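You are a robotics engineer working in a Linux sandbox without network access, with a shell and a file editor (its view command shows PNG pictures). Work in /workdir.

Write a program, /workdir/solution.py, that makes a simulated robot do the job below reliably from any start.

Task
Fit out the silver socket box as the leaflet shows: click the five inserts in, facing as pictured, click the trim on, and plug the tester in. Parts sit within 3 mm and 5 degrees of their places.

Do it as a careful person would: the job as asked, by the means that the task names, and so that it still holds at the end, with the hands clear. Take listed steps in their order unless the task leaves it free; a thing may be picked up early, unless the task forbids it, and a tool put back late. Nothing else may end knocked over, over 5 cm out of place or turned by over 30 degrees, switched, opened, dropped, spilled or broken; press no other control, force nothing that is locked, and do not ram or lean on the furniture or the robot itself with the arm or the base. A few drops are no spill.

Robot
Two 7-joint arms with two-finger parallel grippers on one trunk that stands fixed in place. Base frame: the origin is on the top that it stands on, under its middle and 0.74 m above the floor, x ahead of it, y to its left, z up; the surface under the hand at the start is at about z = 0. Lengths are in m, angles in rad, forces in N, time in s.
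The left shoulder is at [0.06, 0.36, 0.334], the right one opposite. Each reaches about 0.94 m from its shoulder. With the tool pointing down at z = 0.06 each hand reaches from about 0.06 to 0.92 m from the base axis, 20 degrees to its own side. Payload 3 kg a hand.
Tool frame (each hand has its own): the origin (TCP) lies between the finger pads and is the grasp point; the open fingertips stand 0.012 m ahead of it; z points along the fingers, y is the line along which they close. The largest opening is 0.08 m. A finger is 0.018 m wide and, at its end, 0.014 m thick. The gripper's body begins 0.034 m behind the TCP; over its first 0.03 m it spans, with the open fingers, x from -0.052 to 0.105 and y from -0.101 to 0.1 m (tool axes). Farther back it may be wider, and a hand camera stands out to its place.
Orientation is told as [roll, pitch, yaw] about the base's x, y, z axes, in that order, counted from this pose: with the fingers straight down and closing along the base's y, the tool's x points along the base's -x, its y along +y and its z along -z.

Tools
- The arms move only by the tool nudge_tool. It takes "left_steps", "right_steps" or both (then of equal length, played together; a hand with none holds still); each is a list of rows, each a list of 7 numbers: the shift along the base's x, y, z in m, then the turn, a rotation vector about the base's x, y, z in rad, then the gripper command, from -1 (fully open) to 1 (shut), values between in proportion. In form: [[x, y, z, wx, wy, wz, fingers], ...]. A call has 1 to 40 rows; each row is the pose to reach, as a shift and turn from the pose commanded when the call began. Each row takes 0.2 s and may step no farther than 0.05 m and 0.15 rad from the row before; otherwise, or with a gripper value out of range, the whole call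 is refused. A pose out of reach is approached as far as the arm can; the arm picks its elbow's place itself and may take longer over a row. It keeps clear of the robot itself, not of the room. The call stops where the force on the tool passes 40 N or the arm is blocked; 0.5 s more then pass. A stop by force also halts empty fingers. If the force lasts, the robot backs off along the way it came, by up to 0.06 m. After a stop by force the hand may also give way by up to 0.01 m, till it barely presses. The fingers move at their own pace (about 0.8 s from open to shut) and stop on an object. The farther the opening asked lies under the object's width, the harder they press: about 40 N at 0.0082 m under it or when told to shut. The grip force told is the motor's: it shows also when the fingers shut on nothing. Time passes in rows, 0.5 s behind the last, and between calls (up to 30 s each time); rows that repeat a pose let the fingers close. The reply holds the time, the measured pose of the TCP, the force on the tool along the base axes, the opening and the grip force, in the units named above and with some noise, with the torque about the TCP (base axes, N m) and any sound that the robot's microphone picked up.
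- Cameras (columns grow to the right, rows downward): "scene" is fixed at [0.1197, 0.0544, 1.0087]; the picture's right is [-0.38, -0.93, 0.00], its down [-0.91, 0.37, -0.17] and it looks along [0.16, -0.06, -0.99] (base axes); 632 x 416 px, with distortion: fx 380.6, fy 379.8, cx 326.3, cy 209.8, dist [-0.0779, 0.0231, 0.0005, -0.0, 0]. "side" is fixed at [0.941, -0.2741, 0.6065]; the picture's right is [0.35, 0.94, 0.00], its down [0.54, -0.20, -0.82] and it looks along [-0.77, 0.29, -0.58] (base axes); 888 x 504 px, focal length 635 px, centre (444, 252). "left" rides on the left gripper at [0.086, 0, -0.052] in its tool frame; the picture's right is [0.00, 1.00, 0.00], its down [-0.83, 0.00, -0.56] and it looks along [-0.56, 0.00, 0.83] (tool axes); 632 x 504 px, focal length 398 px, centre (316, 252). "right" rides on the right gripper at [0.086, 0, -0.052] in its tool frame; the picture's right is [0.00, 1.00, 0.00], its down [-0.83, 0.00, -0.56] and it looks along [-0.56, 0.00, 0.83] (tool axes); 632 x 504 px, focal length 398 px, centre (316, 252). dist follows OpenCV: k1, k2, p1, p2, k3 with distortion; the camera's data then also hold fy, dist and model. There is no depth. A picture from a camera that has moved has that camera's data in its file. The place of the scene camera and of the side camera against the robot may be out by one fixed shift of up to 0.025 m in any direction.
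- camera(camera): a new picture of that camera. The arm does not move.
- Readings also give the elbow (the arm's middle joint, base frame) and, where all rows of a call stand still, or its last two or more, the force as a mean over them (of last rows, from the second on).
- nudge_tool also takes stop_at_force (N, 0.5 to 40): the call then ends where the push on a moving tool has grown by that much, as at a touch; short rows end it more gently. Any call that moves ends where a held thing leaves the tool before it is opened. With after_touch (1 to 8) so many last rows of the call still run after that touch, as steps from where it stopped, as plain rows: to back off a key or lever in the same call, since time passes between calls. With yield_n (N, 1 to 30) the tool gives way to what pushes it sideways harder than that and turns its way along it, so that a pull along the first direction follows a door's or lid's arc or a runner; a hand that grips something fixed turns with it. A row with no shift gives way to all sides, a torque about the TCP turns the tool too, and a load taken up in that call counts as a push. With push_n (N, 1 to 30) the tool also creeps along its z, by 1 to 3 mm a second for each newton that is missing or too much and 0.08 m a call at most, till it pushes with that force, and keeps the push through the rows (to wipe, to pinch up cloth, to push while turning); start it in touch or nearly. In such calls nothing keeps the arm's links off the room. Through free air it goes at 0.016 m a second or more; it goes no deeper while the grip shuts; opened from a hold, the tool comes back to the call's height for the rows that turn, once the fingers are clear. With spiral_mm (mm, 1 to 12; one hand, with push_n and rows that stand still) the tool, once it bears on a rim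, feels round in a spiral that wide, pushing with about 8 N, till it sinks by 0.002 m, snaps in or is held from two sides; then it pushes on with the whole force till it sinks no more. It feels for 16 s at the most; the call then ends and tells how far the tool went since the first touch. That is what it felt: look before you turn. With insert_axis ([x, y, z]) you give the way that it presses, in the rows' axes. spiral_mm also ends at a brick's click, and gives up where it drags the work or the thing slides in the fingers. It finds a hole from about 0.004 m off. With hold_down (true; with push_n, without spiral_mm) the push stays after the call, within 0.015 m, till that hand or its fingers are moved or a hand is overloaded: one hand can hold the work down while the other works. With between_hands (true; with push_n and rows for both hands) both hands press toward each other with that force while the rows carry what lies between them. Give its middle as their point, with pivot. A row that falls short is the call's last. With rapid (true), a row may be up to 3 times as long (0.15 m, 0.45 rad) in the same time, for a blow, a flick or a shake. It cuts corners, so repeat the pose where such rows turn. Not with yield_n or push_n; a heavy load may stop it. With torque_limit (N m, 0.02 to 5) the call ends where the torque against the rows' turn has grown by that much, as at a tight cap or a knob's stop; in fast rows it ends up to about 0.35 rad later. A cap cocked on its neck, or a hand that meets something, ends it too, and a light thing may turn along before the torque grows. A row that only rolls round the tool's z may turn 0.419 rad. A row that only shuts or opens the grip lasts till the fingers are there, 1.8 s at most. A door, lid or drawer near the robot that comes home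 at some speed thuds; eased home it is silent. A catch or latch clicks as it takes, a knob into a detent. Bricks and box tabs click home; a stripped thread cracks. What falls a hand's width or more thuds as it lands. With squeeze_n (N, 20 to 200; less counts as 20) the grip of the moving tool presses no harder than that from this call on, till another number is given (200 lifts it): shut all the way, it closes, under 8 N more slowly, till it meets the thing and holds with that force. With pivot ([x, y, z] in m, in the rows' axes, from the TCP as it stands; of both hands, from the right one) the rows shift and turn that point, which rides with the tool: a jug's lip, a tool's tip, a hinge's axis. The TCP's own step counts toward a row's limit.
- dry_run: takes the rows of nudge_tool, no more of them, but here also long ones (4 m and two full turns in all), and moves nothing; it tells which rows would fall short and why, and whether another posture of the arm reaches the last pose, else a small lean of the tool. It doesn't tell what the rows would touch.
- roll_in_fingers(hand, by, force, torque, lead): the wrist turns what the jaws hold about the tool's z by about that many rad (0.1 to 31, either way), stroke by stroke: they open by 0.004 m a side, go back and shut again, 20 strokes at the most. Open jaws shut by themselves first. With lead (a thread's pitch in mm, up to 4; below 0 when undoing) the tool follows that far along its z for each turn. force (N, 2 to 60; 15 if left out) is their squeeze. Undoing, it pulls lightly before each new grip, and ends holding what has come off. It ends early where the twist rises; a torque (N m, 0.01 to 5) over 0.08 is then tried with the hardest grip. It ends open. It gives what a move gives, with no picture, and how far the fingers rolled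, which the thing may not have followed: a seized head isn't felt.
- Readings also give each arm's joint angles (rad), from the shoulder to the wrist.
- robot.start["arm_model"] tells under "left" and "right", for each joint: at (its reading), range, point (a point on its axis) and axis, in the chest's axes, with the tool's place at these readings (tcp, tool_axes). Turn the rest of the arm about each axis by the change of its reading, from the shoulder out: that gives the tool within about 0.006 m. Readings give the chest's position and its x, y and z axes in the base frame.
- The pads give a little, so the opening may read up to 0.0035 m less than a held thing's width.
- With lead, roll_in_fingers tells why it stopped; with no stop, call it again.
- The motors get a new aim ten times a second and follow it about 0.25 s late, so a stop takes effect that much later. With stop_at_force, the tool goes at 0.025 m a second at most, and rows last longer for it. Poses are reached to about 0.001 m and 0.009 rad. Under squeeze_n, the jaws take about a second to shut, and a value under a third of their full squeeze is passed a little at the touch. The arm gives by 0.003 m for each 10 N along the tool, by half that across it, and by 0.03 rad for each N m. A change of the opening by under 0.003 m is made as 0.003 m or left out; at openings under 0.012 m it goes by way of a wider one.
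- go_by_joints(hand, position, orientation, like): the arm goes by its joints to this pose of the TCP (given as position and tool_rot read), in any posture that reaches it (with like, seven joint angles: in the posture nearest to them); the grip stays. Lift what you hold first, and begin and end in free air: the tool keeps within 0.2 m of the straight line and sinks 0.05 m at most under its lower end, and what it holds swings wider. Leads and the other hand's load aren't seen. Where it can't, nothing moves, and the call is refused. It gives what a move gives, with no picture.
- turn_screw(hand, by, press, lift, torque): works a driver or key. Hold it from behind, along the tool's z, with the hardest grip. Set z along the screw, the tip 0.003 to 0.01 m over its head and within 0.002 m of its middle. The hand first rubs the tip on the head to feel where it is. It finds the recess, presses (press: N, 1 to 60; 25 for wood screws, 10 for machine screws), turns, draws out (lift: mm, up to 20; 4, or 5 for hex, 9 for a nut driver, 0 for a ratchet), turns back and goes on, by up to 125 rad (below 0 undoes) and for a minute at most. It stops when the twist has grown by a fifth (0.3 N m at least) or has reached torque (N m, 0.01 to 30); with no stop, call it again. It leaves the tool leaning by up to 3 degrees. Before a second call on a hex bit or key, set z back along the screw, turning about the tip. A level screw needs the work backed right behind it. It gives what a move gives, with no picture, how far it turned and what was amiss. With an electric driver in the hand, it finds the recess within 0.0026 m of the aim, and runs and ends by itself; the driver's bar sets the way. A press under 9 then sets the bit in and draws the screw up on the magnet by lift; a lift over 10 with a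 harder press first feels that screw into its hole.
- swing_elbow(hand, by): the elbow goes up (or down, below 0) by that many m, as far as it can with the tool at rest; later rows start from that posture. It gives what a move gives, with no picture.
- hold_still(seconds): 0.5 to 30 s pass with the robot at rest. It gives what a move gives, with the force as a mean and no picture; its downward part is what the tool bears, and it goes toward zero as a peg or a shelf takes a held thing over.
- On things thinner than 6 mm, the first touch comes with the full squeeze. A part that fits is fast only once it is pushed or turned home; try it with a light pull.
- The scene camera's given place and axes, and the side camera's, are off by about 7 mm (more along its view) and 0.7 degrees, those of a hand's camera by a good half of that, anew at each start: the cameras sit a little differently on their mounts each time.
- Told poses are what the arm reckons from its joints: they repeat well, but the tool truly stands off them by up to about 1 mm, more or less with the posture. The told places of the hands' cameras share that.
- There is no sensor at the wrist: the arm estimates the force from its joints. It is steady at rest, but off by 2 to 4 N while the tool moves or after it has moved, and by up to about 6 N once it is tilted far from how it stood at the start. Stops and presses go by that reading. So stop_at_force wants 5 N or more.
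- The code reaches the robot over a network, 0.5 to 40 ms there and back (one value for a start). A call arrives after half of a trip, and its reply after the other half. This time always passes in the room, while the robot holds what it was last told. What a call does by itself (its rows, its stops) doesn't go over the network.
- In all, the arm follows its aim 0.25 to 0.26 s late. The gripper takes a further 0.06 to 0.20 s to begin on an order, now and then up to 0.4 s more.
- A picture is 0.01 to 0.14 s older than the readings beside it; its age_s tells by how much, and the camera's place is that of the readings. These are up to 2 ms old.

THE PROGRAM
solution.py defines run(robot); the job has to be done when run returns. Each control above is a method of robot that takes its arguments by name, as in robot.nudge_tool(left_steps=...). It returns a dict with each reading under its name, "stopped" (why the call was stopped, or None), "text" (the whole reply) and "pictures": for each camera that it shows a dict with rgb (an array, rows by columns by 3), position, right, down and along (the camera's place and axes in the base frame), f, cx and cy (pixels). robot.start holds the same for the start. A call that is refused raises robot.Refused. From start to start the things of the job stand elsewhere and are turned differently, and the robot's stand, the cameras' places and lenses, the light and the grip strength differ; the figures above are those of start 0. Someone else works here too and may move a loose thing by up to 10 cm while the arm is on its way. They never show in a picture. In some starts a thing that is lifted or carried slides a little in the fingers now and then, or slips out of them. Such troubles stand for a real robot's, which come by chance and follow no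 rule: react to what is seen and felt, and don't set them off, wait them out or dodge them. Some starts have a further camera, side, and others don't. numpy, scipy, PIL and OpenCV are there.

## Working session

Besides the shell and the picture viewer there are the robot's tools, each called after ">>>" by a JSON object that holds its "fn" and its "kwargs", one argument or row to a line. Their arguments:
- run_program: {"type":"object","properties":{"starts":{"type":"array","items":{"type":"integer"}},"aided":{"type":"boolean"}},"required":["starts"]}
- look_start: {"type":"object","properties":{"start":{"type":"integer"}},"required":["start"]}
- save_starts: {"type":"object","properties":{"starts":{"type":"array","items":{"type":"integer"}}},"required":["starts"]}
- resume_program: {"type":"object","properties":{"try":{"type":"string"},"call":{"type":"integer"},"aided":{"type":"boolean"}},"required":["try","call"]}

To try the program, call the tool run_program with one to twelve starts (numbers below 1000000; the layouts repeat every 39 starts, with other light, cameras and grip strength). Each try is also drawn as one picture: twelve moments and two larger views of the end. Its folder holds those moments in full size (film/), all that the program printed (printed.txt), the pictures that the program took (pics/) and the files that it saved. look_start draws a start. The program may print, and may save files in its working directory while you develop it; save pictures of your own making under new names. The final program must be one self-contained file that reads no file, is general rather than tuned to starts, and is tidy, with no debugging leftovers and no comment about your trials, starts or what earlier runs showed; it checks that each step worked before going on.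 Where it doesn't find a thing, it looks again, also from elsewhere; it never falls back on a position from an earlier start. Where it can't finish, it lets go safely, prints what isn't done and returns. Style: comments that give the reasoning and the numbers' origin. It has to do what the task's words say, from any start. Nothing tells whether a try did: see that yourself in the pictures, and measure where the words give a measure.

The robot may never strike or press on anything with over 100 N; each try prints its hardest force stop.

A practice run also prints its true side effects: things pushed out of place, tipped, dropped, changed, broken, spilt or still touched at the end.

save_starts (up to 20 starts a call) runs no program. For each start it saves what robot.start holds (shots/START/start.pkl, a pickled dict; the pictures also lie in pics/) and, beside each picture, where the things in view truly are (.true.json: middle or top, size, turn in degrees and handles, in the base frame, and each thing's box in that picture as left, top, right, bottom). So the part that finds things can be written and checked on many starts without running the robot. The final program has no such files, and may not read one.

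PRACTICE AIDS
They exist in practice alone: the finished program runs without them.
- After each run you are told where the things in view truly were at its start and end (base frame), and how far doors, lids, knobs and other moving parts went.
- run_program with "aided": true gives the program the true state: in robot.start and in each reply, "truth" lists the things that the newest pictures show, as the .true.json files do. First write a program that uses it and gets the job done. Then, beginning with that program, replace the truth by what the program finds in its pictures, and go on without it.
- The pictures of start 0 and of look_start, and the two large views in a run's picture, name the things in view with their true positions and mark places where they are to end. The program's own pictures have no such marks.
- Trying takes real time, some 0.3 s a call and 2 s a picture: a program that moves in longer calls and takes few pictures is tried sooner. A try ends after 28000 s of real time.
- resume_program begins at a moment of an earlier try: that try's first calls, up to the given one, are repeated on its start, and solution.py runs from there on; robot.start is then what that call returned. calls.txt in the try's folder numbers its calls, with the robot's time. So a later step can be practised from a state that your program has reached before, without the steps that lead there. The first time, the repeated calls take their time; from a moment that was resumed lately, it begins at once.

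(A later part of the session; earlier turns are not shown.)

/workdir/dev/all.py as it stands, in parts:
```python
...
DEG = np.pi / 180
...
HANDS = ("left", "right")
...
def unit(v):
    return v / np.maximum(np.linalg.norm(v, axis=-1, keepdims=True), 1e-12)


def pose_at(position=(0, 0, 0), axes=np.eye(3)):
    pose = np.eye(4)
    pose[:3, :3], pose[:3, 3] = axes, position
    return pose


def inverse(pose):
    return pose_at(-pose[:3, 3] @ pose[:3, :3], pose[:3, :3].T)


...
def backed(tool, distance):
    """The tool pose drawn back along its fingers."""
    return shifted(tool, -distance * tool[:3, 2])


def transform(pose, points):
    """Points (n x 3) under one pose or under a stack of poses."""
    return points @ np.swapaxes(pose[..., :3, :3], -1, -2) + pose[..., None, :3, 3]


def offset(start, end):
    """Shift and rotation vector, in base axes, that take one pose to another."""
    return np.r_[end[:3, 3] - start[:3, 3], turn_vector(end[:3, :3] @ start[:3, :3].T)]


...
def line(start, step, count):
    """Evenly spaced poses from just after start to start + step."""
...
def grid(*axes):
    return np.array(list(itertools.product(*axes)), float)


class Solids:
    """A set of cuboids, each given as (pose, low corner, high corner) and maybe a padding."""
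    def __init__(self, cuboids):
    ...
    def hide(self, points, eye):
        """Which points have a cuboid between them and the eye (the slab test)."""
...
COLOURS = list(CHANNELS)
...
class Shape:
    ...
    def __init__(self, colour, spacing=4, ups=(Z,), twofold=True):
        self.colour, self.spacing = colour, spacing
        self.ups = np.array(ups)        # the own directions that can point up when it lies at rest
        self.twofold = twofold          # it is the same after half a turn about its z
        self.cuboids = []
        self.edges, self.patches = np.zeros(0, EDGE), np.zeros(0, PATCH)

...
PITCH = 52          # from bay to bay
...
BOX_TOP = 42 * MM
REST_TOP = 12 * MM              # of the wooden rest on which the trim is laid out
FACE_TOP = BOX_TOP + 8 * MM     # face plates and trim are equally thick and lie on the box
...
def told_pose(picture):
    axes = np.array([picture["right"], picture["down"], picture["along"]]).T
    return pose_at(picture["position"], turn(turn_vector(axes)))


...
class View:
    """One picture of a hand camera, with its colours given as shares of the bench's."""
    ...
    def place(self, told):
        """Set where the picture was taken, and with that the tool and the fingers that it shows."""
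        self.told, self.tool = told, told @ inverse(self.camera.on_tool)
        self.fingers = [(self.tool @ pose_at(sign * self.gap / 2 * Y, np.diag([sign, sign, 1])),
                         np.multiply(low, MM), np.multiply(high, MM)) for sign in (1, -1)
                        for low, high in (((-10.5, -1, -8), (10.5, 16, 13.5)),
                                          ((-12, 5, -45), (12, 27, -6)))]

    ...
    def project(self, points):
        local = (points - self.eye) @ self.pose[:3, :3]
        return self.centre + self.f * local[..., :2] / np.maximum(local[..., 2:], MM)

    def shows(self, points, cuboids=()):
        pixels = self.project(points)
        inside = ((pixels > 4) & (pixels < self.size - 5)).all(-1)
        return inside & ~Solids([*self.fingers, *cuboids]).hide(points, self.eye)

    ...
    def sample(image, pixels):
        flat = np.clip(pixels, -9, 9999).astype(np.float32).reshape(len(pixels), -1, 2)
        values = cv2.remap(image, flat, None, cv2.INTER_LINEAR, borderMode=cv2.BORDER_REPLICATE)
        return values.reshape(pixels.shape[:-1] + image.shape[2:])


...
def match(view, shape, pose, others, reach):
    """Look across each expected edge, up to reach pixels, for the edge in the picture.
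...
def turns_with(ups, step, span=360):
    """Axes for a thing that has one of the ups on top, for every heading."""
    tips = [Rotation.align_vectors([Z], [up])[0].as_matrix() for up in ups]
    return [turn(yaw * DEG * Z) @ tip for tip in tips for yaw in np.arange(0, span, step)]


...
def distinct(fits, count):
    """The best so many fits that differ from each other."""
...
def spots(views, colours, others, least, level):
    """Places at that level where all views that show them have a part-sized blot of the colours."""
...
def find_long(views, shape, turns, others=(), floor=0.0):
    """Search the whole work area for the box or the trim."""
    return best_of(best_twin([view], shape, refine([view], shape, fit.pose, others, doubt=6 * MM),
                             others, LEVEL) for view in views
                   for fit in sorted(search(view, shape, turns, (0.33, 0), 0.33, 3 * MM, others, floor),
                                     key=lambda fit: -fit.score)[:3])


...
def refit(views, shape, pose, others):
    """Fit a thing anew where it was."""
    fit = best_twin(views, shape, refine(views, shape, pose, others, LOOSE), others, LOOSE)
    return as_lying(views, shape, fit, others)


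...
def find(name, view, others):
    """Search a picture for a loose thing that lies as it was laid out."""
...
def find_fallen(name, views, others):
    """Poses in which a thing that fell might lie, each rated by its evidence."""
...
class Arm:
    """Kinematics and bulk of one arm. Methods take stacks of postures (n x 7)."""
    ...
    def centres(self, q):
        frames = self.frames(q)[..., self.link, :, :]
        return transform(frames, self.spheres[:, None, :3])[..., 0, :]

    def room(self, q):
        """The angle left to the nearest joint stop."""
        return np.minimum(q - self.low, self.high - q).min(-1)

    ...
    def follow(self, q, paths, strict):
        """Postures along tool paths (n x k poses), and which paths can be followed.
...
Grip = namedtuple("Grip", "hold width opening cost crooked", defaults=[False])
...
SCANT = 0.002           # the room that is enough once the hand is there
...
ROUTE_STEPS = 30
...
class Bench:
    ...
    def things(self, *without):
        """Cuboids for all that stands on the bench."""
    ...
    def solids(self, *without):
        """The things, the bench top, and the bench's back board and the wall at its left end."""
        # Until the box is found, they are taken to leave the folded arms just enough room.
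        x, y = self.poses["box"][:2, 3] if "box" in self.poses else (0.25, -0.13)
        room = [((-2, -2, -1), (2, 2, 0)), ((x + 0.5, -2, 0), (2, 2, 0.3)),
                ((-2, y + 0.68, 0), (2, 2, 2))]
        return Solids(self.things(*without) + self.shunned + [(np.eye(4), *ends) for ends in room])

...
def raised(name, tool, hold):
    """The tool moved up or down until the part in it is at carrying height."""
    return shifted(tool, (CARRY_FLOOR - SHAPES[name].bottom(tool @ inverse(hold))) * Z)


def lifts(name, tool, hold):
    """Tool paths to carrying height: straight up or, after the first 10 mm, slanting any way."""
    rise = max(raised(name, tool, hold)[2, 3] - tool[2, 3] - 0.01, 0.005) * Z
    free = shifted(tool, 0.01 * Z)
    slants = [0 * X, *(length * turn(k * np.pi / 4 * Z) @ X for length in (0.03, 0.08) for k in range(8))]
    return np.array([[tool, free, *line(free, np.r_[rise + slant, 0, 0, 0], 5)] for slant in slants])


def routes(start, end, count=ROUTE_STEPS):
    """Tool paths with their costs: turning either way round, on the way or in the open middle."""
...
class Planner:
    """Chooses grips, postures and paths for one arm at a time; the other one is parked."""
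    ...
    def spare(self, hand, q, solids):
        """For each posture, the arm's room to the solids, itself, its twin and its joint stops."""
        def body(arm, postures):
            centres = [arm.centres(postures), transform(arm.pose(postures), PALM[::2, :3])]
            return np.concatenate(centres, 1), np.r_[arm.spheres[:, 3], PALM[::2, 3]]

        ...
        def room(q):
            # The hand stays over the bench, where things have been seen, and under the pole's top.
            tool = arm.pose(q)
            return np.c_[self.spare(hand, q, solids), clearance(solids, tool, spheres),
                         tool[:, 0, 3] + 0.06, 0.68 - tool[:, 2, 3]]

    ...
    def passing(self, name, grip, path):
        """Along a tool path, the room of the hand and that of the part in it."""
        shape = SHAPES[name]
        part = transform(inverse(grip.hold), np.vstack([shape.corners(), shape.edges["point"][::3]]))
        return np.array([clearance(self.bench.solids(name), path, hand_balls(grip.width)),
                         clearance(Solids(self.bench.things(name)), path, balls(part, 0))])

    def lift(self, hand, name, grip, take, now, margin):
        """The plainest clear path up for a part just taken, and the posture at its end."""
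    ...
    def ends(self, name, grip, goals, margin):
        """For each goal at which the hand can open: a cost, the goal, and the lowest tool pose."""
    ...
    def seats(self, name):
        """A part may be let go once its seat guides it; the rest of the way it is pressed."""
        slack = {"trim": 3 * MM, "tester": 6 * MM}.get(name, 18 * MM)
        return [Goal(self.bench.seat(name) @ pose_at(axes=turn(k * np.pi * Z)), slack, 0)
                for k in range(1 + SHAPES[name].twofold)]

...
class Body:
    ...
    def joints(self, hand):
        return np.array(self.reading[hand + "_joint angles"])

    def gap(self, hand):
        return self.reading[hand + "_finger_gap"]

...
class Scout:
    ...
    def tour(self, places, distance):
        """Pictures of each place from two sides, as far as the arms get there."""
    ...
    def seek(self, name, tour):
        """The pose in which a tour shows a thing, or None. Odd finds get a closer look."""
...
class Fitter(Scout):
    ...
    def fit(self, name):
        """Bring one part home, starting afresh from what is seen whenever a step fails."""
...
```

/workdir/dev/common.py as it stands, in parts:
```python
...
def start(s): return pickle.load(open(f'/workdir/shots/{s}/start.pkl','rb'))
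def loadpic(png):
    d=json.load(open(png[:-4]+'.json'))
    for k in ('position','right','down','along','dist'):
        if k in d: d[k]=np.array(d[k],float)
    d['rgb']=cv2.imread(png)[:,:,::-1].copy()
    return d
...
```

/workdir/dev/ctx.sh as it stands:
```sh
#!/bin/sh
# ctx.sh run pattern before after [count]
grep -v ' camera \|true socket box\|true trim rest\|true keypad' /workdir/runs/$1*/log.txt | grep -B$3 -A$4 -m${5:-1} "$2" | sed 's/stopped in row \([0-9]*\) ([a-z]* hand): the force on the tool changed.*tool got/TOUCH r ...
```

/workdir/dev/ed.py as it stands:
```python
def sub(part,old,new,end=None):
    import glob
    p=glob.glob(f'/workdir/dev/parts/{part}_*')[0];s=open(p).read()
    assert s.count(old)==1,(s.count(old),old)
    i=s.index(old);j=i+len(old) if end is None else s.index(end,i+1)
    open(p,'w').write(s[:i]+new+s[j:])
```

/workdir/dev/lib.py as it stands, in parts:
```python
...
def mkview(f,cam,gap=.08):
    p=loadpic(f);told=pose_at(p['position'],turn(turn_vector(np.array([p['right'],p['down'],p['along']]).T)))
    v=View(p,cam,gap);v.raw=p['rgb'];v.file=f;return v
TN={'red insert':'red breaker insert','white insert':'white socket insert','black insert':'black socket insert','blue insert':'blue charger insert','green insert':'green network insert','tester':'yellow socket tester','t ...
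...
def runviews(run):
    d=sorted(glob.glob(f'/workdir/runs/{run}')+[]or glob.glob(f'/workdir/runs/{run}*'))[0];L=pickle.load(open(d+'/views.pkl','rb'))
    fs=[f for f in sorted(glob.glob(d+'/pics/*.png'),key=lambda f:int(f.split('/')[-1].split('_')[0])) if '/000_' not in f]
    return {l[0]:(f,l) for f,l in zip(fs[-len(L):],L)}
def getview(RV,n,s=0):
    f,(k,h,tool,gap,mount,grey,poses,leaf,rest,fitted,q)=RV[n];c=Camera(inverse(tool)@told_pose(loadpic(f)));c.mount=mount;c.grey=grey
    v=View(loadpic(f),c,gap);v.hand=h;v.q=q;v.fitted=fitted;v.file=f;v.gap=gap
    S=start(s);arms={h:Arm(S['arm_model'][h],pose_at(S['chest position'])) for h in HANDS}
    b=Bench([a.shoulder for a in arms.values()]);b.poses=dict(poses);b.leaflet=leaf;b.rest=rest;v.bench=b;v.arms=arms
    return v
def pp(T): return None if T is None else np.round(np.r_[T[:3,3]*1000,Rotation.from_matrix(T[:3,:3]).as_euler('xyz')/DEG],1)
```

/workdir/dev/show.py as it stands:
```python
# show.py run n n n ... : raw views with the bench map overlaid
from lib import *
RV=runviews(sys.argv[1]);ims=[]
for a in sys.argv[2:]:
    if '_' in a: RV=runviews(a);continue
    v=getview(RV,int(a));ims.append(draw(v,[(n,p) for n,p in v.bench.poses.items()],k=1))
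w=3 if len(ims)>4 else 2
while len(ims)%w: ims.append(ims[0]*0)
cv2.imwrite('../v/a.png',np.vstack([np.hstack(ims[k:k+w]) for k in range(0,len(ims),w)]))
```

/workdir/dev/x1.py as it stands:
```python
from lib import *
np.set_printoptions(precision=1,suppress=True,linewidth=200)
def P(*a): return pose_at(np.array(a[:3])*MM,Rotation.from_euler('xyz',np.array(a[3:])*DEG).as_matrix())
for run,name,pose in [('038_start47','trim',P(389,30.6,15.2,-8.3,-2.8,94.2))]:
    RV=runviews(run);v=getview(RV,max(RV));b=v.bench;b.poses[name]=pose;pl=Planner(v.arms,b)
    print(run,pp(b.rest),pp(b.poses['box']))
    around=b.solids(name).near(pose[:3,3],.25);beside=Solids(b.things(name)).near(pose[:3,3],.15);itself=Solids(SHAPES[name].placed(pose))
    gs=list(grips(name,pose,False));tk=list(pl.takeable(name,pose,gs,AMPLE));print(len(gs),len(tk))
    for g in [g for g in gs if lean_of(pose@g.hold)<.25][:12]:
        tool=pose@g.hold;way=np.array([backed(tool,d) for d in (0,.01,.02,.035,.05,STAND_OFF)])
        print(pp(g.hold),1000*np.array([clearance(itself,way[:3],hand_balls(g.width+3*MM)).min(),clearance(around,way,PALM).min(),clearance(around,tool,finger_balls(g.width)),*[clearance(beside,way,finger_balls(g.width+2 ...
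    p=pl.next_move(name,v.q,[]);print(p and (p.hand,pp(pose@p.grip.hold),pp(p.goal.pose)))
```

```bash
cd /workdir/dev; cp -r parts parts_v4; cat > e.py <<'EOF'
from ed import sub
sub('c','''    def __init__(self, picture, camera, gap):''','''    def __init__(self, picture, camera, gap, links):''')
sub('c','''        self.place(told_pose(picture))
''','''        self.place(told_pose(picture))
        # Of the arms' spheres, those within 65 degrees of the view's axis may be in the way.
        self.links = links[unit(links[:, :3] - self.eye) @ self.pose[:3, 2] > np.cos(65 * DEG)]
''')
sub('c','''        return inside & ~Solids([*self.fingers, *cuboids]).hide(points, self.eye)
''','''        sights = unit(points - self.eye)
        for *centre, radius in self.links:
            inside &= np.linalg.norm(np.cross(sights, centre - self.eye), axis=-1) > radius
        return inside & ~Solids([*self.fingers, *cuboids]).hide(points, self.eye)
''')
sub('c','''        fit = find_long([view], shape, turns_with([Z], 2, 180), others, REST_TOP)
        fits = [refit([view], shape, fit.pose, others)] if fit.score else []
''','''        fits = [refit([view], shape, fit.pose, others) for floor in (REST_TOP, FACE_TOP)
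                if (fit := find_long([view], shape, turns_with([Z], 2, 180), others, floor)).score]
''')
sub('c','''    """Search a picture for a loose thing that lies as it was laid out."""''','''    """Search a picture for a loose thing that has its usual side up."""''')
sub('f','''        self.cameras = {
''','''        chest = pose_at(robot.start["chest position"], np.array(robot.start["chest axes"]).T)
        self.arms = {hand: Arm(robot.start["arm_model"][hand], chest) for hand in HANDS}
        self.cameras = {
''')
sub('f','''        return View(picture, self.cameras[hand], self.gap(hand))
''','''        links = np.vstack([np.c_[arm.centres(self.joints(side)), arm.spheres[:, 3]]
                           for side, arm in self.arms.items()])
        return View(picture, self.cameras[hand], self.gap(hand), links)
''')
sub('g','''        chest = pose_at(robot.start["chest position"], np.array(robot.start["chest axes"]).T)
        self.arms = {hand: Arm(robot.start["arm_model"][hand], chest) for hand in HANDS}
''','''        self.arms = self.body.arms
''')
sub('g','''            nearby = () if last is None else self.tour([np.r_[last[:2, 3], 0.04]], 0.3)
            pose = self.seek(name, nearby)
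''','''            pose = None if last is None else self.seek(name, self.tour([np.r_[last[:2, 3], 0.04]], 0.3))
''')
sub('g','''        for _, guess in distinct([fit for fit in find_fallen(name, views, others) if fit.score > 8], 3):
''','''        fits = find_fallen(name, views, others) if views else ()
        for _, guess in distinct([fit for fit in fits if fit.score > 8], 3):
''')
sub('e','''        return [(Y, 58, 0, grid((0, 26, -26, 52, -52), [0], [7])), (X, 57.6, 2, grid([0], [0], [7]))]
''','''        return [(Y, 58, 0, grid((0, 26, -26, 52, -52), [0], [7])),
                (X, 57.6, 2, grid((0, PITCH, -PITCH), (0, 11, -11), [7]))]
''')
sub('e','''its middle bars serve''','''its crossbars serve''')
EOF
python e.py
python - <<'EOF'
s=open('lib.py').read()
s=s.replace("v=View(p,cam,gap);","v=View(p,cam,gap,np.zeros((0,4)));")
s=s.replace("""    v=View(loadpic(f),c,gap);v.hand=h;v.q=q;v.fitted=fitted;v.file=f;v.gap=gap
    S=start(s);arms={h:Arm(S['arm_model'][h],pose_at(S['chest position'])) for h in HANDS}
""","""    S=start(s);arms={h:Arm(S['arm_model'][h],pose_at(S['chest position'])) for h in HANDS}
    v=View(loadpic(f),c,gap,np.vstack([np.c_[a.centres(q[k]),a.spheres[:,3]] for k,a in arms.items()]));v.hand=h;v.q=q;v.fitted=fitted;v.file=f;v.gap=gap
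""")
open('lib.py','w').write(s)
EOF
cat > y1.py <<'EOF'
from lib import *
ims=[]
for run,ns in (('038_start24',(145,148,140,151,138)),('038_start44',None),('036_start13',None)):
    RV=runviews(run)
    for n in ns or sorted(RV)[:4:2]:
        v=getview(RV,n);h,w=v.rgb.shape[:2]
        uv=grid(np.arange(0,h,2),np.arange(0,w,2))[:,::-1]
        P=transform(v.pose,np.c_[(uv-v.centre)/v.f,np.ones(len(uv))]*.6)
        m=cv2.resize(v.shows(P).reshape(h//2,-1).astype(np.uint8),(w,h))
        im=np.clip(v.rgb[:,:,::-1]*150,0,255).astype(np.uint8);im[m==0,1]//=2;ims.append(im[::-1,::-1]);print(n,len(v.links))
cv2.imwrite('../v/a.png',np.vstack([np.hstack(ims[k:k+3]) for k in range(0,9,3)]))
EOF
python y1.py; python x1.py | tail -1
```

```text
145 9
148 11
140 12
151 10
138 12
6 12
11 12
6 12
11 12
('left', array([ 384.6,   81.9,   27.6, -177.2,    6.7,    4.5]), array([390. , 280. ,   6.5,   0. ,   0. ,  45. ]))
```

View /workdir/v/a.png

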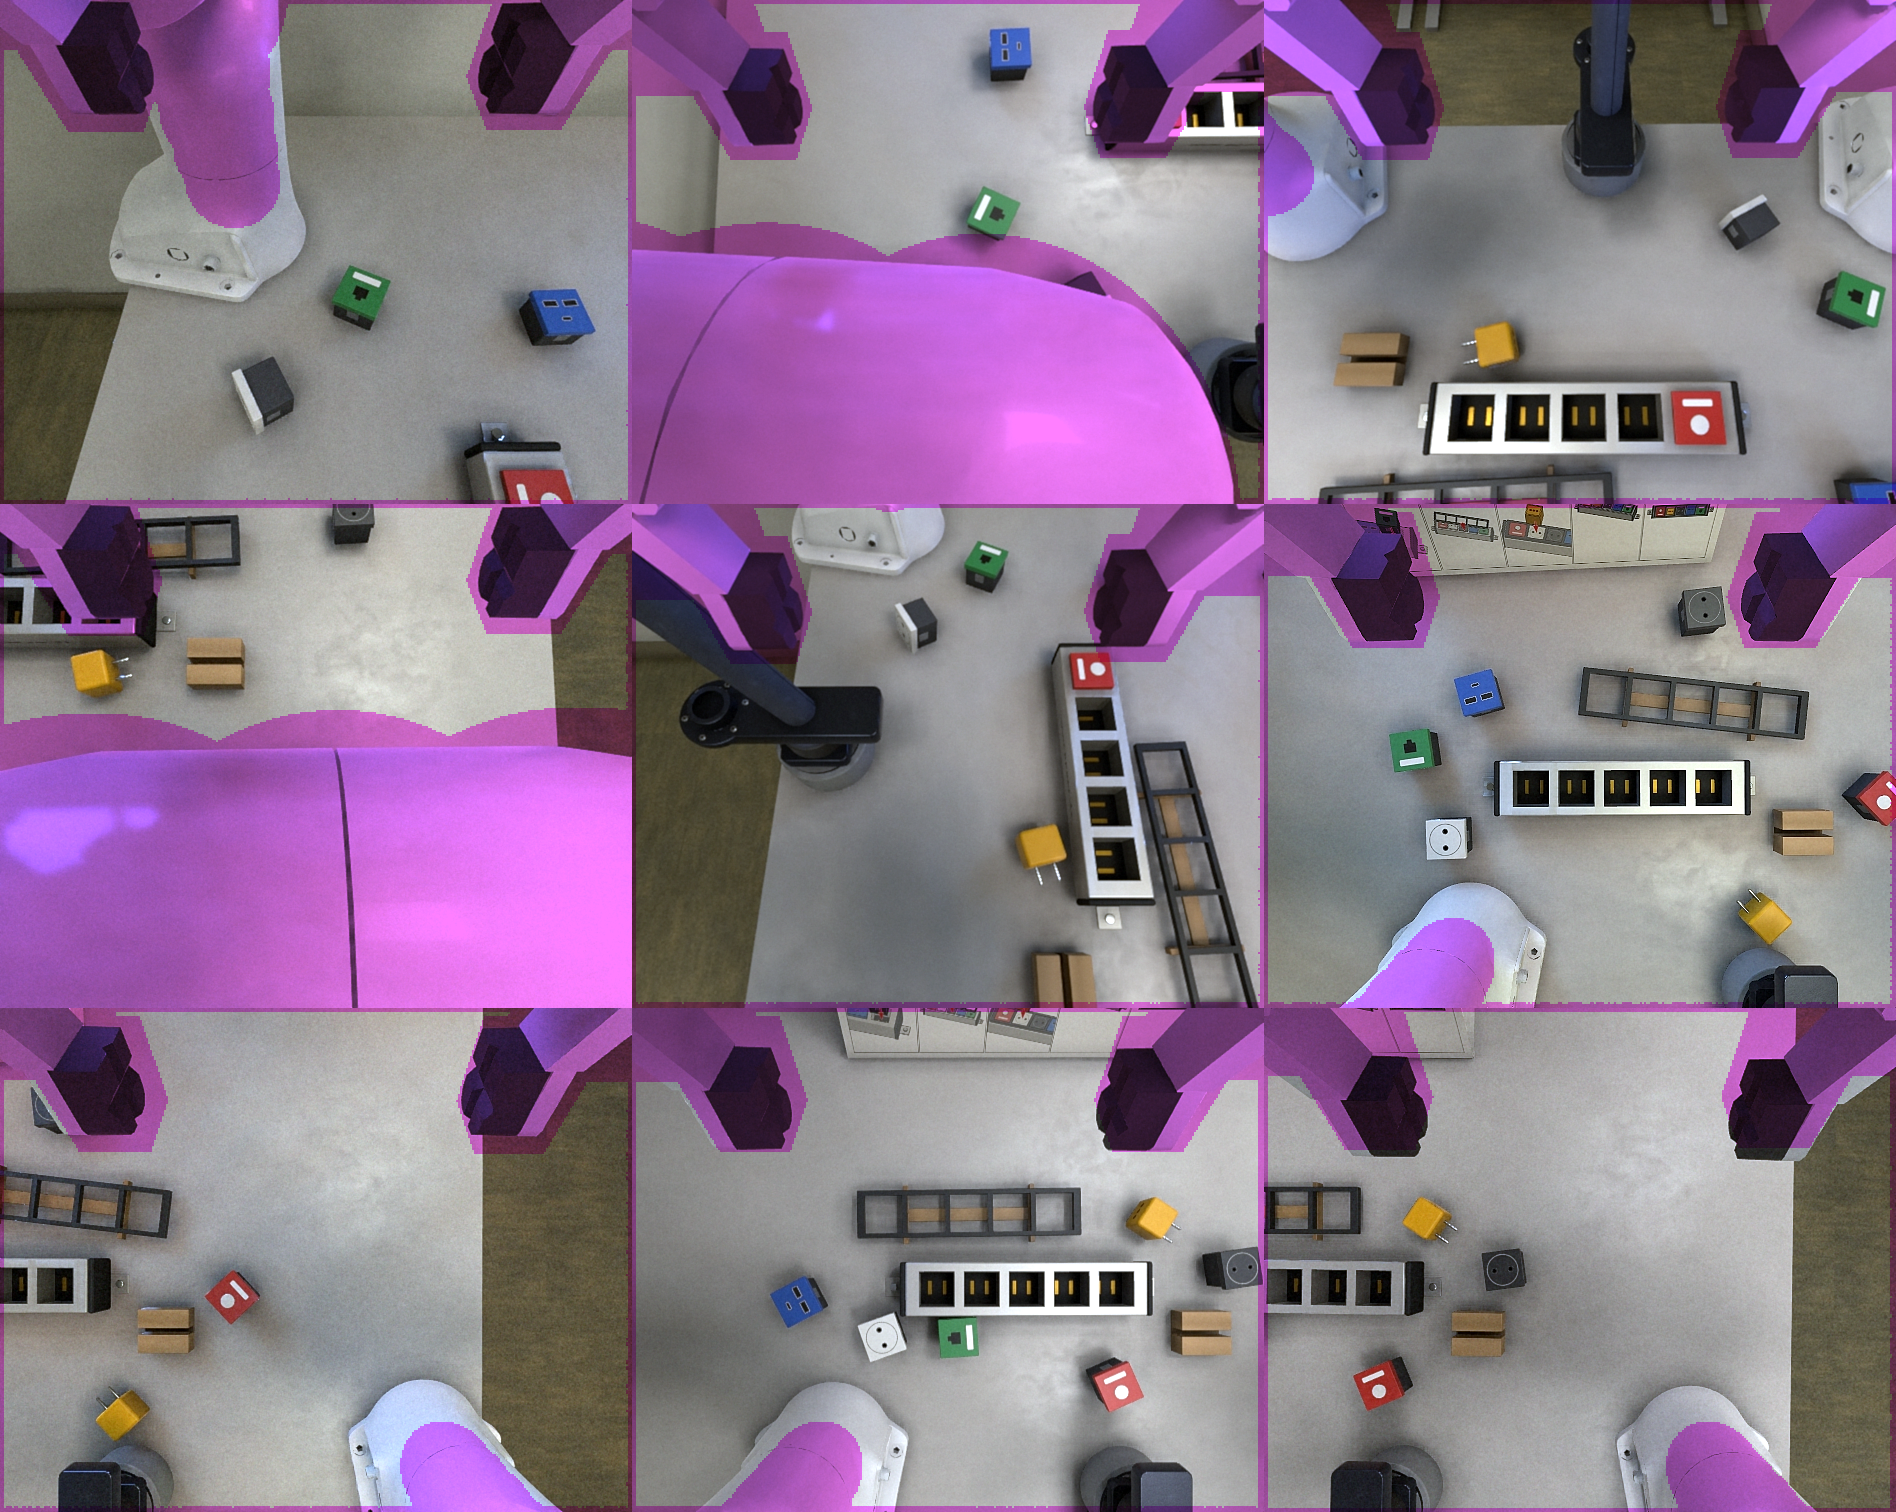

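```bash
cd /workdir/dev; cat > e.py <<'EOF'
from ed import sub
sub('c','''        sights = unit(points - self.eye)
        for *centre, radius in self.links:
            inside &= np.linalg.norm(np.cross(sights, centre - self.eye), axis=-1) > radius
        return inside & ~Solids([*self.fingers, *cuboids]).hide(points, self.eye)
''','''        sights, centres = points - self.eye, self.links[:, :3] - self.eye
        ahead = unit(sights) @ centres.T
        behind_arm = (((centres ** 2).sum(1) - ahead ** 2 < self.links[:, 3] ** 2)
                      & (ahead < np.linalg.norm(sights, axis=1, keepdims=True))).any(1)
        return inside & ~behind_arm & ~Solids([*self.fingers, *cuboids]).hide(points, self.eye)
''')
EOF
python e.py
cat > y2.py <<'EOF'
from lib import *
import time,re
np.set_printoptions(precision=1,suppress=True,linewidth=200)
def views_between(run,a,b):
    RV=runviews(run);return [getview(RV,n) for n in sorted(RV) if a<=n<=b]
L=open(glob.glob('/workdir/runs/038_start44*/log.txt')[0]).read().split('\n')
ns=[int(m[1]) for l in L[320:372] if (m:=re.match(r'  #(\d+) camera',l))];print(ns)
for run,name,a,b in (('038_start24','white insert',138,168),('038_start44','green insert',ns[0],ns[-1])):
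    V=views_between(run,a,b);t=time.time()
    print(run,len(V),[(round(f.score),pp(f.pose)) for f in distinct(find_fallen(name,V,V[0].bench.things(name)),3)],time.time()-t)
for v in views_between('038_start50',613,620):
    f=find('trim',v,v.bench.things('trim'));print(f.score,pp(f.pose))
EOF
python y2.py
```

```text
[142, 144, 146, 148, 151, 153, 155, 157, 159, 161]
038_start24 12 [(112, array([  97.3,  164.4,   21.6,   -0.2,   86.1, -151.4])), (-5, array([-56.4, 161.2,  28.9, 170.1,  61.7, 168.8])), (-6, array([-74. ,  75.9,  19. , 180. ,  -0. ,   0.2]))] 76.05204057693481
038_start44 10 [(5, array([ 443.9,   85.2,   50.1, -180. ,    0. ,    6. ])), (-5, array([ -41.5,   35.4,   29.7,  -83.3,  -40.4, -150.1])), (-15, array([ 223.7, -487.5,   32.4,  143. ,   11.9, -170.8]))] 34.63667607307434
0.9235059961326106 [319.4  -8.4  54.3   0.    0.1  92.9]
0.9306054073421097 [320.1  -7.7  54.3   0.    0.1  93. ]
0.9129305825346993 [319.8  -8.   54.6   0.    0.1  92.9]
0.923497594652969 [319.9  -8.   54.5   0.    0.1  92.9]
```

```bash
cd /workdir/dev; python show.py 038_start44 142 144 146 148 151 153 155 157 159; grep -n 'true green' ../runs/038_start44*/log.txt | tail -3
```

```text
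274:       true green network insert (0.253, 0.426, 0.022, 111.0, 86)
276:       true green network insert (0.25, 0.428, 0.022, 112.0, 86)
278:       true green network insert (0.196, 0.459, 0.022, 114.0, 86)
```

View /workdir/v/a.png

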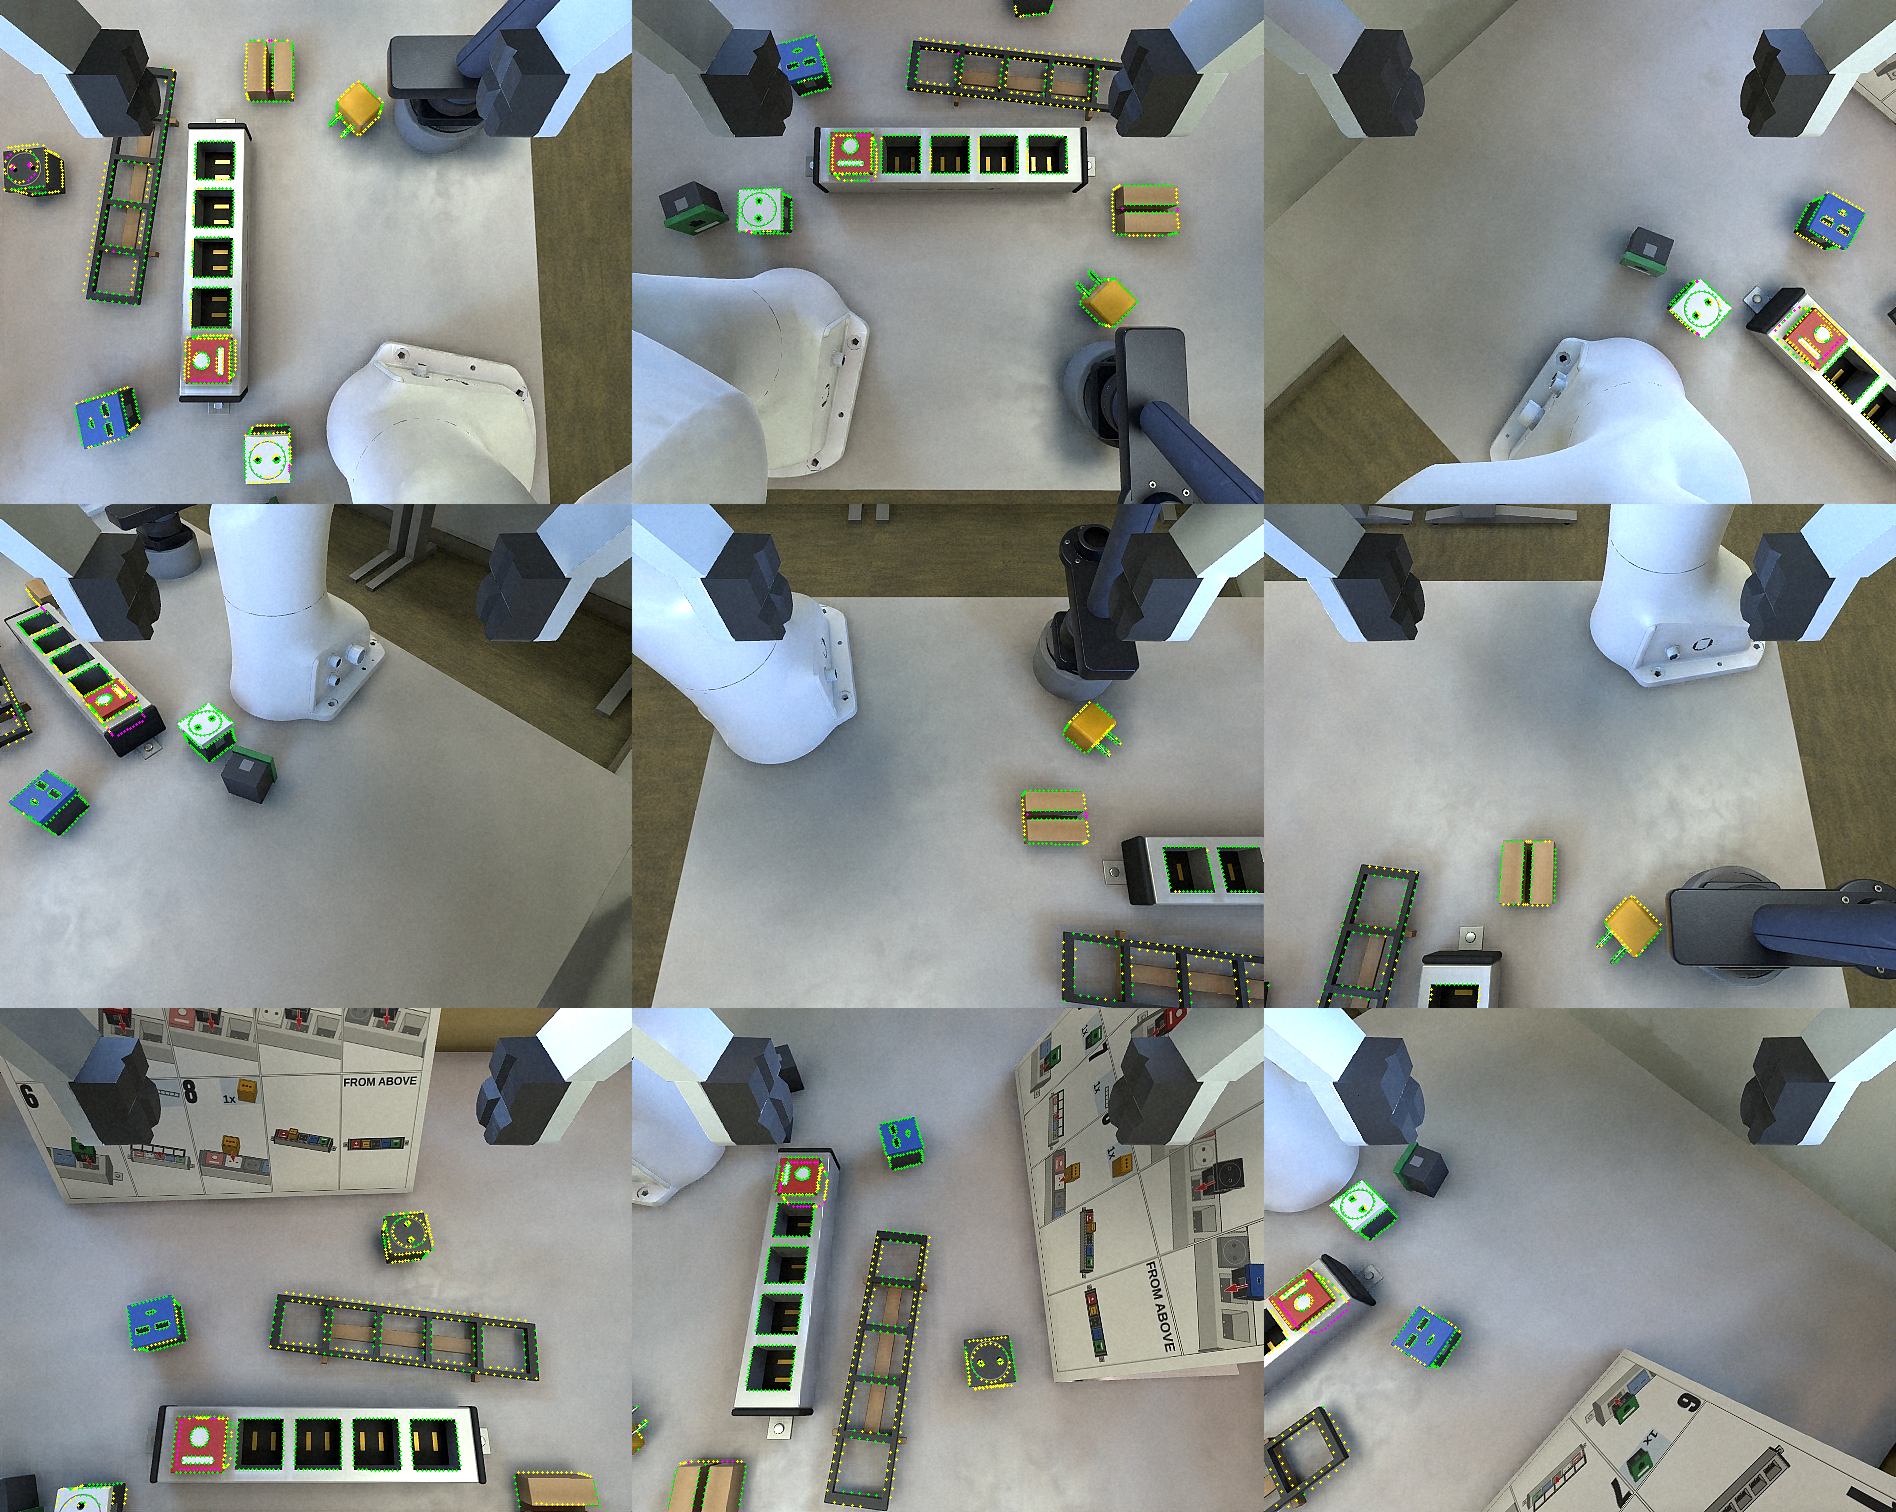

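```bash
cd /workdir/dev; cat > y3.py <<'EOF'
from lib import *
np.set_printoptions(precision=2,suppress=True,linewidth=200)
RV=runviews('038_start44');V=[getview(RV,n) for n in sorted(RV) if 142<=n<=166]
o=V[0].bench.things('green insert')
for c in (['green'],['dark'],['green','dark']): print(c,np.array(spots(V,c,o,.1,.025)))
P=np.array([.196,.459,.025])+grid(np.linspace(-.015,.015,5),np.linspace(-.015,.015,5),[0])
for v in V:
    s=v.shows(P,o)
    if s.any(): print(v.file[-14:],s.mean(),[v.sample(v.likeness[COLOURS.index(c)],v.project(P[s])).mean() for c in('green','dark')],v.sample(v.rgb,v.project(P[s])).mean(0))
EOF
python y3.py
```

```text
['green'] []
['dark'] [[ 0.46 -0.43  0.03]
 [ 0.65 -0.43  0.03]
 [ 0.2  -0.5   0.03]]
['green', 'dark'] [[ 0.46 -0.43  0.03]
 [ 0.65 -0.43  0.03]
 [ 0.2  -0.5   0.03]]
s/171_left.png 1.0 [np.float32(0.44503793), np.float32(0.6549074)] [0.32 0.46 0.41]
s/174_left.png 1.0 [np.float32(0.2858866), np.float32(0.6937326)] [0.41 0.55 0.56]
s/176_left.png 1.0 [np.float32(0.038820878), np.float32(0.8725807)] [0.38 0.43 0.5 ]
s/183_left.png 0.16 [np.float32(0.0), np.float32(1.0)] [0.2  0.23 0.26]
s/186_left.png 0.24 [np.float32(0.0), np.float32(0.9368968)] [0.33 0.38 0.42]
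s/188_left.png 0.96 [np.float32(0.0), np.float32(0.9465942)] [0.36 0.42 0.5 ]
s/190_left.png 1.0 [np.float32(0.08322211), np.float32(0.8025116)] [0.41 0.5  0.55]
```

```bash
cd /workdir/dev; cat > e.py <<'EOF'
from ed import sub
sub('e','''        if self.leaflet is not None:
''','''        if "box" in self.poses:
            # The bench ends 0.6 m to either side of the box. Nothing is sought or put beyond.
            cuboids += [(self.poses["box"], (x - 0.2, -0.5, -BOX_TOP), (x + 0.2, 0.5, 0.03))
                        for x in (-0.79, 0.79)]
        if self.leaflet is not None:
''')
EOF
python e.py; python y3.py | head -8; sed -i 's/^for run,name,a,b in .*/for run,name,a,b in (("038_start44","green insert",ns[0],ns[-1]),):/' y2.py; python y2.py | head -2;  for r in 037_start22 037_start23 037_start44 038_start44 036_start13 035_start5; do echo == $r; ./ctx.sh $r 'no way to carry' 12 0 | grep -v 'true '; done
```

```text
['green'] []
['dark'] [[-0.06  0.03  0.03]
 [ 0.75  0.56  0.03]
 [ 0.75 -0.28  0.03]]
['green', 'dark'] [[-0.06  0.03  0.03]
 [ 0.75  0.56  0.03]
 [ 0.75 -0.28  0.03]]
s/171_left.png 1.0 [np.float32(0.44503793), np.float32(0.6549074)] [0.32 0.46 0.41]
[142, 144, 146, 148, 151, 153, 155, 157, 159, 161]
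038_start44 10 [(127, array([195.1, 458.4,  21.6, -86.1,   0. , 114.3])), (5, array([ 443.9,   85.2,   50.1, -180. ,    0. ,    6. ])), (1, array([ -59.3,  444.7,   76.9, -146.8,   23.3,  119.5]))] 43.952430963516235
== 037_start22
refit red insert 0.77 [169.8 262. 19. 180. -0. -46.7] d[ 0.2 0.3 -0. 0. -0. -0.1] 
refit red insert 0.76 [ 170.2 262.4 19. -179.9 0. -136.6] d[-0.1 -0.2 0. -0. -0. 0. ] 
confirm red insert 2 0.70 [169.8 262. 19. 180. -0. -46.7] (4.4s)
next_move red insert right take [163.1 269.1 25.7 180. 25. -46.7] goal [ 370. 440. 19. -180. 0. -135.] slack 0 open 0.057 (3.1s)
 #84 t215 go_by r [ 570.9 -202.7 445.3] [-16.6 15.9 76.5] F [-0.3 -0.2 -1.5] gap 80.1 dq 0.04
 #85 t217 go_by r [492.3 52.6 173.5] [ -5.6 11.3 111. ] F [ 1.4 -2.2 0.1] gap 80.1 dq 0.02
 #86 t219 go_by r [184.8 245.8 94. ] [ 0. -24.7 133.3] F [ 4. -1.7 -2. ] gap 80.1 dq 0.04
refit red insert 0.79 [170.2 261.7 19. 180. -0. -46.8] d[ 0.5 -0.3 -0.1 0. -0. -0.1] 
 #88 t220 nudge r [184.7 246.3 94. ] [ 0.1 -24.8 133.3] F [ 3.7 -1.9 -1.8] gap 57.0 
 #89 t222 nudge r [173.8 257.4 57. ] [ -0.2 -25.2 133.4] F [ 1.3 -1.4 -0.7] gap 57.0 
 #90 t225 nudge r [163.8 269. 25.6] [ -0.2 -25.2 133.4] F [ 3.1 -1.4 0.2] gap 57.0 
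find_held red insert 0.89 d[ 0.2 0.4 0.1 -0.1 -0. 0. ] 
TROUBLE no way to carry it
== 037_start23
 #86 t200 nudge l [390.7 284.8 34. ] [ -0.4 59. -90.3] F [ 3.3 -2.3 0.6] gap 49.1 
 #87 t203 nudge l [390.5 233. 64. ] [ -0.4 59. -90.3] F [ 1.7 -1.2 -1.4] gap 49.1 
next_move red insert left take [390. 317.9 36.2 180. 35. 90. ] goal [249.8 128.4 31. 0. 0. -90. ] slack 0.018000000000000002 open 0.061 
 #88 t207 go_by l [422.7 277.8 157.7] [-15.3 6.2 -92.7] F [ 1.6 -2. 0.3] gap 49.1 dq 0.06
 #89 t209 go_by l [389.7 360.8 97.5] [ 0.2 -34.9 -90.1] F [0.4 1.9 1.6] gap 49.1 dq 0.20
 #90 t211 nudge l [389.8 360.7 97.5] [ 0.2 -34.9 -90.1] F [0.4 1.8 1.6] gap 80.1 
refit red insert 0.96 [390.4 298.5 21.7 0.7 -86. -90.1] d[ 0.4 -1.5 0.1 0.1 -0. 0.6] 
 #92 t212 nudge l [389.8 360.7 97.5] [ 0.2 -34.9 -90.1] F [0.3 1.8 1.6] gap 60.9 
 #93 t214 nudge l [390.2 336.4 65.6] [ 0.1 -35. -89.6] F [-1.5 3. 1.9] gap 60.9 
 #94 t217 nudge l [390.1 316.5 35.7] [ 0.2 -35. -89.6] F [-0.8 3.8 1.4] gap 60.9 
find_held red insert 0.96 d[ 0.3 -0.3 -0.5 0. 0. -0. ] 
TROUBLE no way to carry it
== 037_start44
===== red insert
next_move red insert right take [ 237.6 -128.9 38.9 -180. -15. -137.2] goal [250.3 278.9 31. 0. 0. -90.2] slack 0.018000000000000002 open 0.061 (1.5s)
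 #30 t67 go_by l [390.2 258.7 335.5] [ 3.2 2.2 -105.3] F [ 0.1 -0.7 0. ] gap 80.1 dq 0.03
 #31 t69 go_by l [371. 360.3 439.1] [-0.1 -0.3 0.2] F [ 1. -0.7 -0.4] gap 80.1 dq 0.00
 #32 t71 go_by r [ 381.9 -297.4 186.5] [-25.5 21.2 9.4] F [ 1.1 1.2 -1.7] gap 80.1 dq 0.04
 #33 t73 go_by r [ 251.3 -116.1 111.6] [-0.1 15.1 42.9] F [ 0.9 0.3 -1.3] gap 80.1 dq 0.04
refit stand 0.80 [195.7 -44.7 12.5 0. -0. -90.5] d[ 1.6 0.8 0.1 -0.1 -0. -0.1] 
refit red insert 0.97 [ 237. -128.9 19. 0. 0.1 42.9] d[-0. 0.5 0.1 -0.1 0.1 0.1] 
 #35 t75 nudge r [ 251.5 -116.2 111.5] [ 0. 15.1 42.9] F [ 0.9 0.3 -1.3] gap 61.1 
 #36 t77 nudge r [ 244.4 -122.4 72.7] [ 0. 15.2 42.9] F [ 0.7 1.2 -0.3] gap 61.1 
 #37 t80 nudge r [ 237.8 -127.9 38.8] [ 0. 15.1 42.9] F [0.7 0.8 0.5] gap 61.1 
find_held red insert 0.74 d[ 0.3 0.3 -0.1 0. -0. -0. ] 
TROUBLE no way to carry it
== 038_start44
===== red insert
next_move red insert right take [ 237.6 -129.1 38.9 -180. -15. -137. ] goal [250.4 279. 31. 0. 0. -90.2] slack 0.018000000000000002 open 0.061 (1.3s)
 #29 t70 go_by l [391.4 257.9 336.1] [ 3.1 1.9 -105.4] F [ 1.2 -0.5 0.1] gap 80.1 dq 0.02
 #30 t72 go_by l [370.4 359.9 437.9] [ 0. -0.2 -0.1] F [-0.1 -0.4 -0.3] gap 80.1 dq 0.00
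 #31 t74 go_by r [ 381.9 -298. 186. ] [-25.5 21.1 9.5] F [ 0.5 0.4 -1.2] gap 80.1 dq 0.03
 #32 t77 go_by r [ 251.5 -116.2 111.6] [ 0. 14.9 43. ] F [ 0.1 0. -1.6] gap 80.1 dq 0.04
refit stand 0.78 [196.2 -45. 12.5 0. -0. -90.5] d[ 2.1 1.4 0.1 -0. -0. -0.2] 
refit red insert 0.97 [ 237.3 -129. 19. -0. 0.1 42.8] d[ 0.2 0.6 0. -0.1 0. -0.2] 
 #34 t78 nudge r [ 251.5 -116.3 111.4] [ 0.1 15. 43. ] F [-0.1 0. -1.7] gap 61.1 
 #35 t80 nudge r [ 244.6 -122.6 72.7] [ 0.1 15. 43.1] F [ 0.5 -0.1 -0.3] gap 61.1 
 #36 t83 nudge r [ 237.6 -127.3 39.3] [-0.3 15. 42.6] F [ 0.4 0.2 -0.3] gap 61.1 
find_held red insert 0.74 d[ 0.5 -0.1 0.3 -0. -0. -0. ] 
TROUBLE no way to carry it
== 036_start13
refit white insert 0.80 [250.4 177.9 29.8 -0. -0.1 -90. ] d[ 0.1 -0.8 -2.1 -0.1 0. 0.1] 
find_seated white insert 0.75 [250.4 178.7 30.8 0. -0. -90.1] d[-0. -0. -0.2 -0. -0. 0. ] 
===== black insert
next_move black insert right take [ 274.5 -125.7 38.9 180. 15. 98.3] goal [250.3 126.7 31. 0. 0. -90.1] slack 0.018000000000000002 open 0.061 (1.1s)
 #94 t202 go_by r [280.8 52.1 142.7] [ 0.5 -0.8 -86. ] F [1.2 1.2 0.4] gap 80.0 dq 0.01
 #95 t203 go_by r [ 271.7 -106.3 111.5] [ 0.2 -15.1 -81.7] F [1.8 0.8 0.8] gap 80.0 dq 0.04
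refit stand 0.63 [196.1 -92.5 12.5 -0. 0. -90.4] d[ 0.6 2.1 -0. 0. -0. -0.5] 
refit black insert 0.81 [ 274. -126.5 19. 0. -0. -81.8] d[-0.7 0. -0. -0. -0. -0.1] 
 #97 t205 nudge r [ 271.6 -106.7 111.2] [ 0.2 -15.1 -81.7] F [1.7 0.5 0.8] gap 60.8 
 #98 t207 nudge r [ 272.6 -116.5 73. ] [ -0.4 -15.1 -81.6] F [1.3 0.1 1.7] gap 60.8 
 #99 t210 nudge r [ 274. -125.9 38.2] [ 0. -14.8 -82.1] F [ 0.7 -0.3 1. ] gap 60.8 
find_held black insert 0.89 d[-1.2 -0.1 0.6 -0. -0. -0. ] 
TROUBLE no way to carry it
== 035_start5
===== red insert
next_move red insert right take [ 236.9 -128.3 38.9 -180. -15. -137.3] goal [249.3 279.1 31. 0. 0. -89.9] slack 0.018000000000000002 open 0.061 (1.7s)
 #29 t67 go_by l [392.1 259.5 336.8] [ 3.1 2. -105.7] F [ 0.5 0.5 -2.1] gap 79.9 dq 0.02
 #30 t69 go_by l [370.1 359.7 439.5] [ 0. -0.2 -0.1] F [ 0.3 0.5 -0.6] gap 79.9 dq 0.00
 #31 t71 go_by r [ 382.3 -296.8 186.3] [-25.3 20.8 9.7] F [0.6 1. 2.2] gap 79.9 dq 0.04
 #32 t74 go_by r [ 251.1 -115.3 111.6] [-0.1 15. 42.7] F [ 0.6 -0.3 0.1] gap 79.9 dq 0.04
refit stand 0.81 [194.8 -44.1 12.5 0. -0. -90.4] d[ 0.1 1.1 0.1 -0. -0. -0.4] 
refit red insert 0.94 [ 236.1 -128.4 19. 0. 0. 42.9] d[-0.3 0.4 0. -0. 0. 0.2] 
 #34 t76 nudge r [ 251.2 -115.4 111.5] [ 0. 15.1 42.6] F [ 0.5 -0.2 0.1] gap 61.1 
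 #35 t78 nudge r [ 243.5 -121.9 72.5] [ 0. 15.2 43.2] F [-0.3 0. 0.9] gap 61.1 
 #36 t81 nudge r [ 236.7 -127.5 39.1] [-0.1 14.7 42.8] F [2.4 0. 1.7] gap 61.1 
find_held red insert 0.80 d[ 0. -0.1 0.6 -0. 0. 0. ] 
TROUBLE no way to carry it
```

```bash
cd /workdir/dev; cat > y4.py <<'EOF'
from lib import *
np.set_printoptions(precision=2,suppress=True,linewidth=200)
for run,n,name in (('038_start44',37,'red insert'),('036_start13',100,'black insert'),('037_start23',95,'red insert')):
  v=getview(runviews(run),n);b=v.bench;pl=Planner(v.arms,b);hand=v.hand;now=v.q[hand]
  grip=Grip(inverse(b.poses[name])@v.tool,.045,.061,0)
  for goal in pl.seats(name)[:1]:
    E=pl.ends(name,grip,[goal],SCANT);print(run,now,len(E))
    up,q=pl.lift(hand,name,grip,v.tool,now,SCANT);print('lift',q)
    if up is None:
        paths=lifts(name,v.tool,grip.hold);print(1000*pl.passing(name,grip,paths[0]));continue
    release=E[0][2];over=raised(name,release,grip.hold)
    down=[*line(over,offset(over,release),2),backed(release,.03),backed(release,.06)]
    P=np.array([[*r,*down] for _,r in routes(up[-1],over)])
    Q,good=v.arms[hand].follow(q,P,False)
    for k in range(len(P)): print(good[k],np.array([v.arms[hand].room(Q[k]).min(),np.abs(np.diff(Q[k],axis=0)).max(),1000*pl.spare(hand,Q[k],b.solids(name)).min()]),1000*pl.passing(name,grip,P[k][:ROUTE_STEPS]).min(1))
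EOF
python y4.py
```

```text
038_start44 [-0.22  0.33  0.93  2.83 -0.63  0.47  0.58] 1
lift [-1.2   0.16  1.97  2.82 -0.23  0.66  0.25]
False [ -0.04   0.14 -53.16] [21.6 26. ]
False [ -0.04   0.14 -53.14] [21.6 26. ]
False [ -0.03   0.31 -53.59] [21.6 26. ]
False [ -0.5    0.15 -74.94] [21.6 26. ]
False [ -0.51   0.14 -75.96] [21.6 26. ]
False [  -0.88    0.3  -132.3 ] [21.6 26. ]
036_start13 [-0.32  0.44  1.01  2.74 -1.14  0.66 -3.09] 1
lift [-1.03  0.24  1.82  2.83 -0.72  0.68 -3.4 ]
True [ 0.1   0.26 14.93] [48.94 20.21]
True [ 0.07  0.19 10.6 ] [48.94 20.21]
True [ 0.07  0.17 10.68] [48.94 20.21]
False [  -5.4     0.28 -810.21] [48.94 20.21]
False [  -5.4     0.27 -809.57] [47.49 20.21]
False [  -5.66    0.67 -849.22] [48.94 20.21]
037_start23 [-0.58  0.29  0.53  2.73  1.22  0.5  -2.8 ] 1
lift [-0.59 -0.02  0.54  2.81  1.11  0.71 -2.61]
True [  0.05   0.12 -35.97] [48.37 18.33]
True [  0.11   0.11 -47.4 ] [48.37 26.  ]
True [  0.12   0.21 -39.33] [48.37 26.  ]
False [  -3.26    0.66 -488.91] [48.37 19.34]
False [  -0.93    1.   -139.05] [48.37 26.  ]
False [  -1.52    0.78 -228.21] [48.37 26.  ]
```

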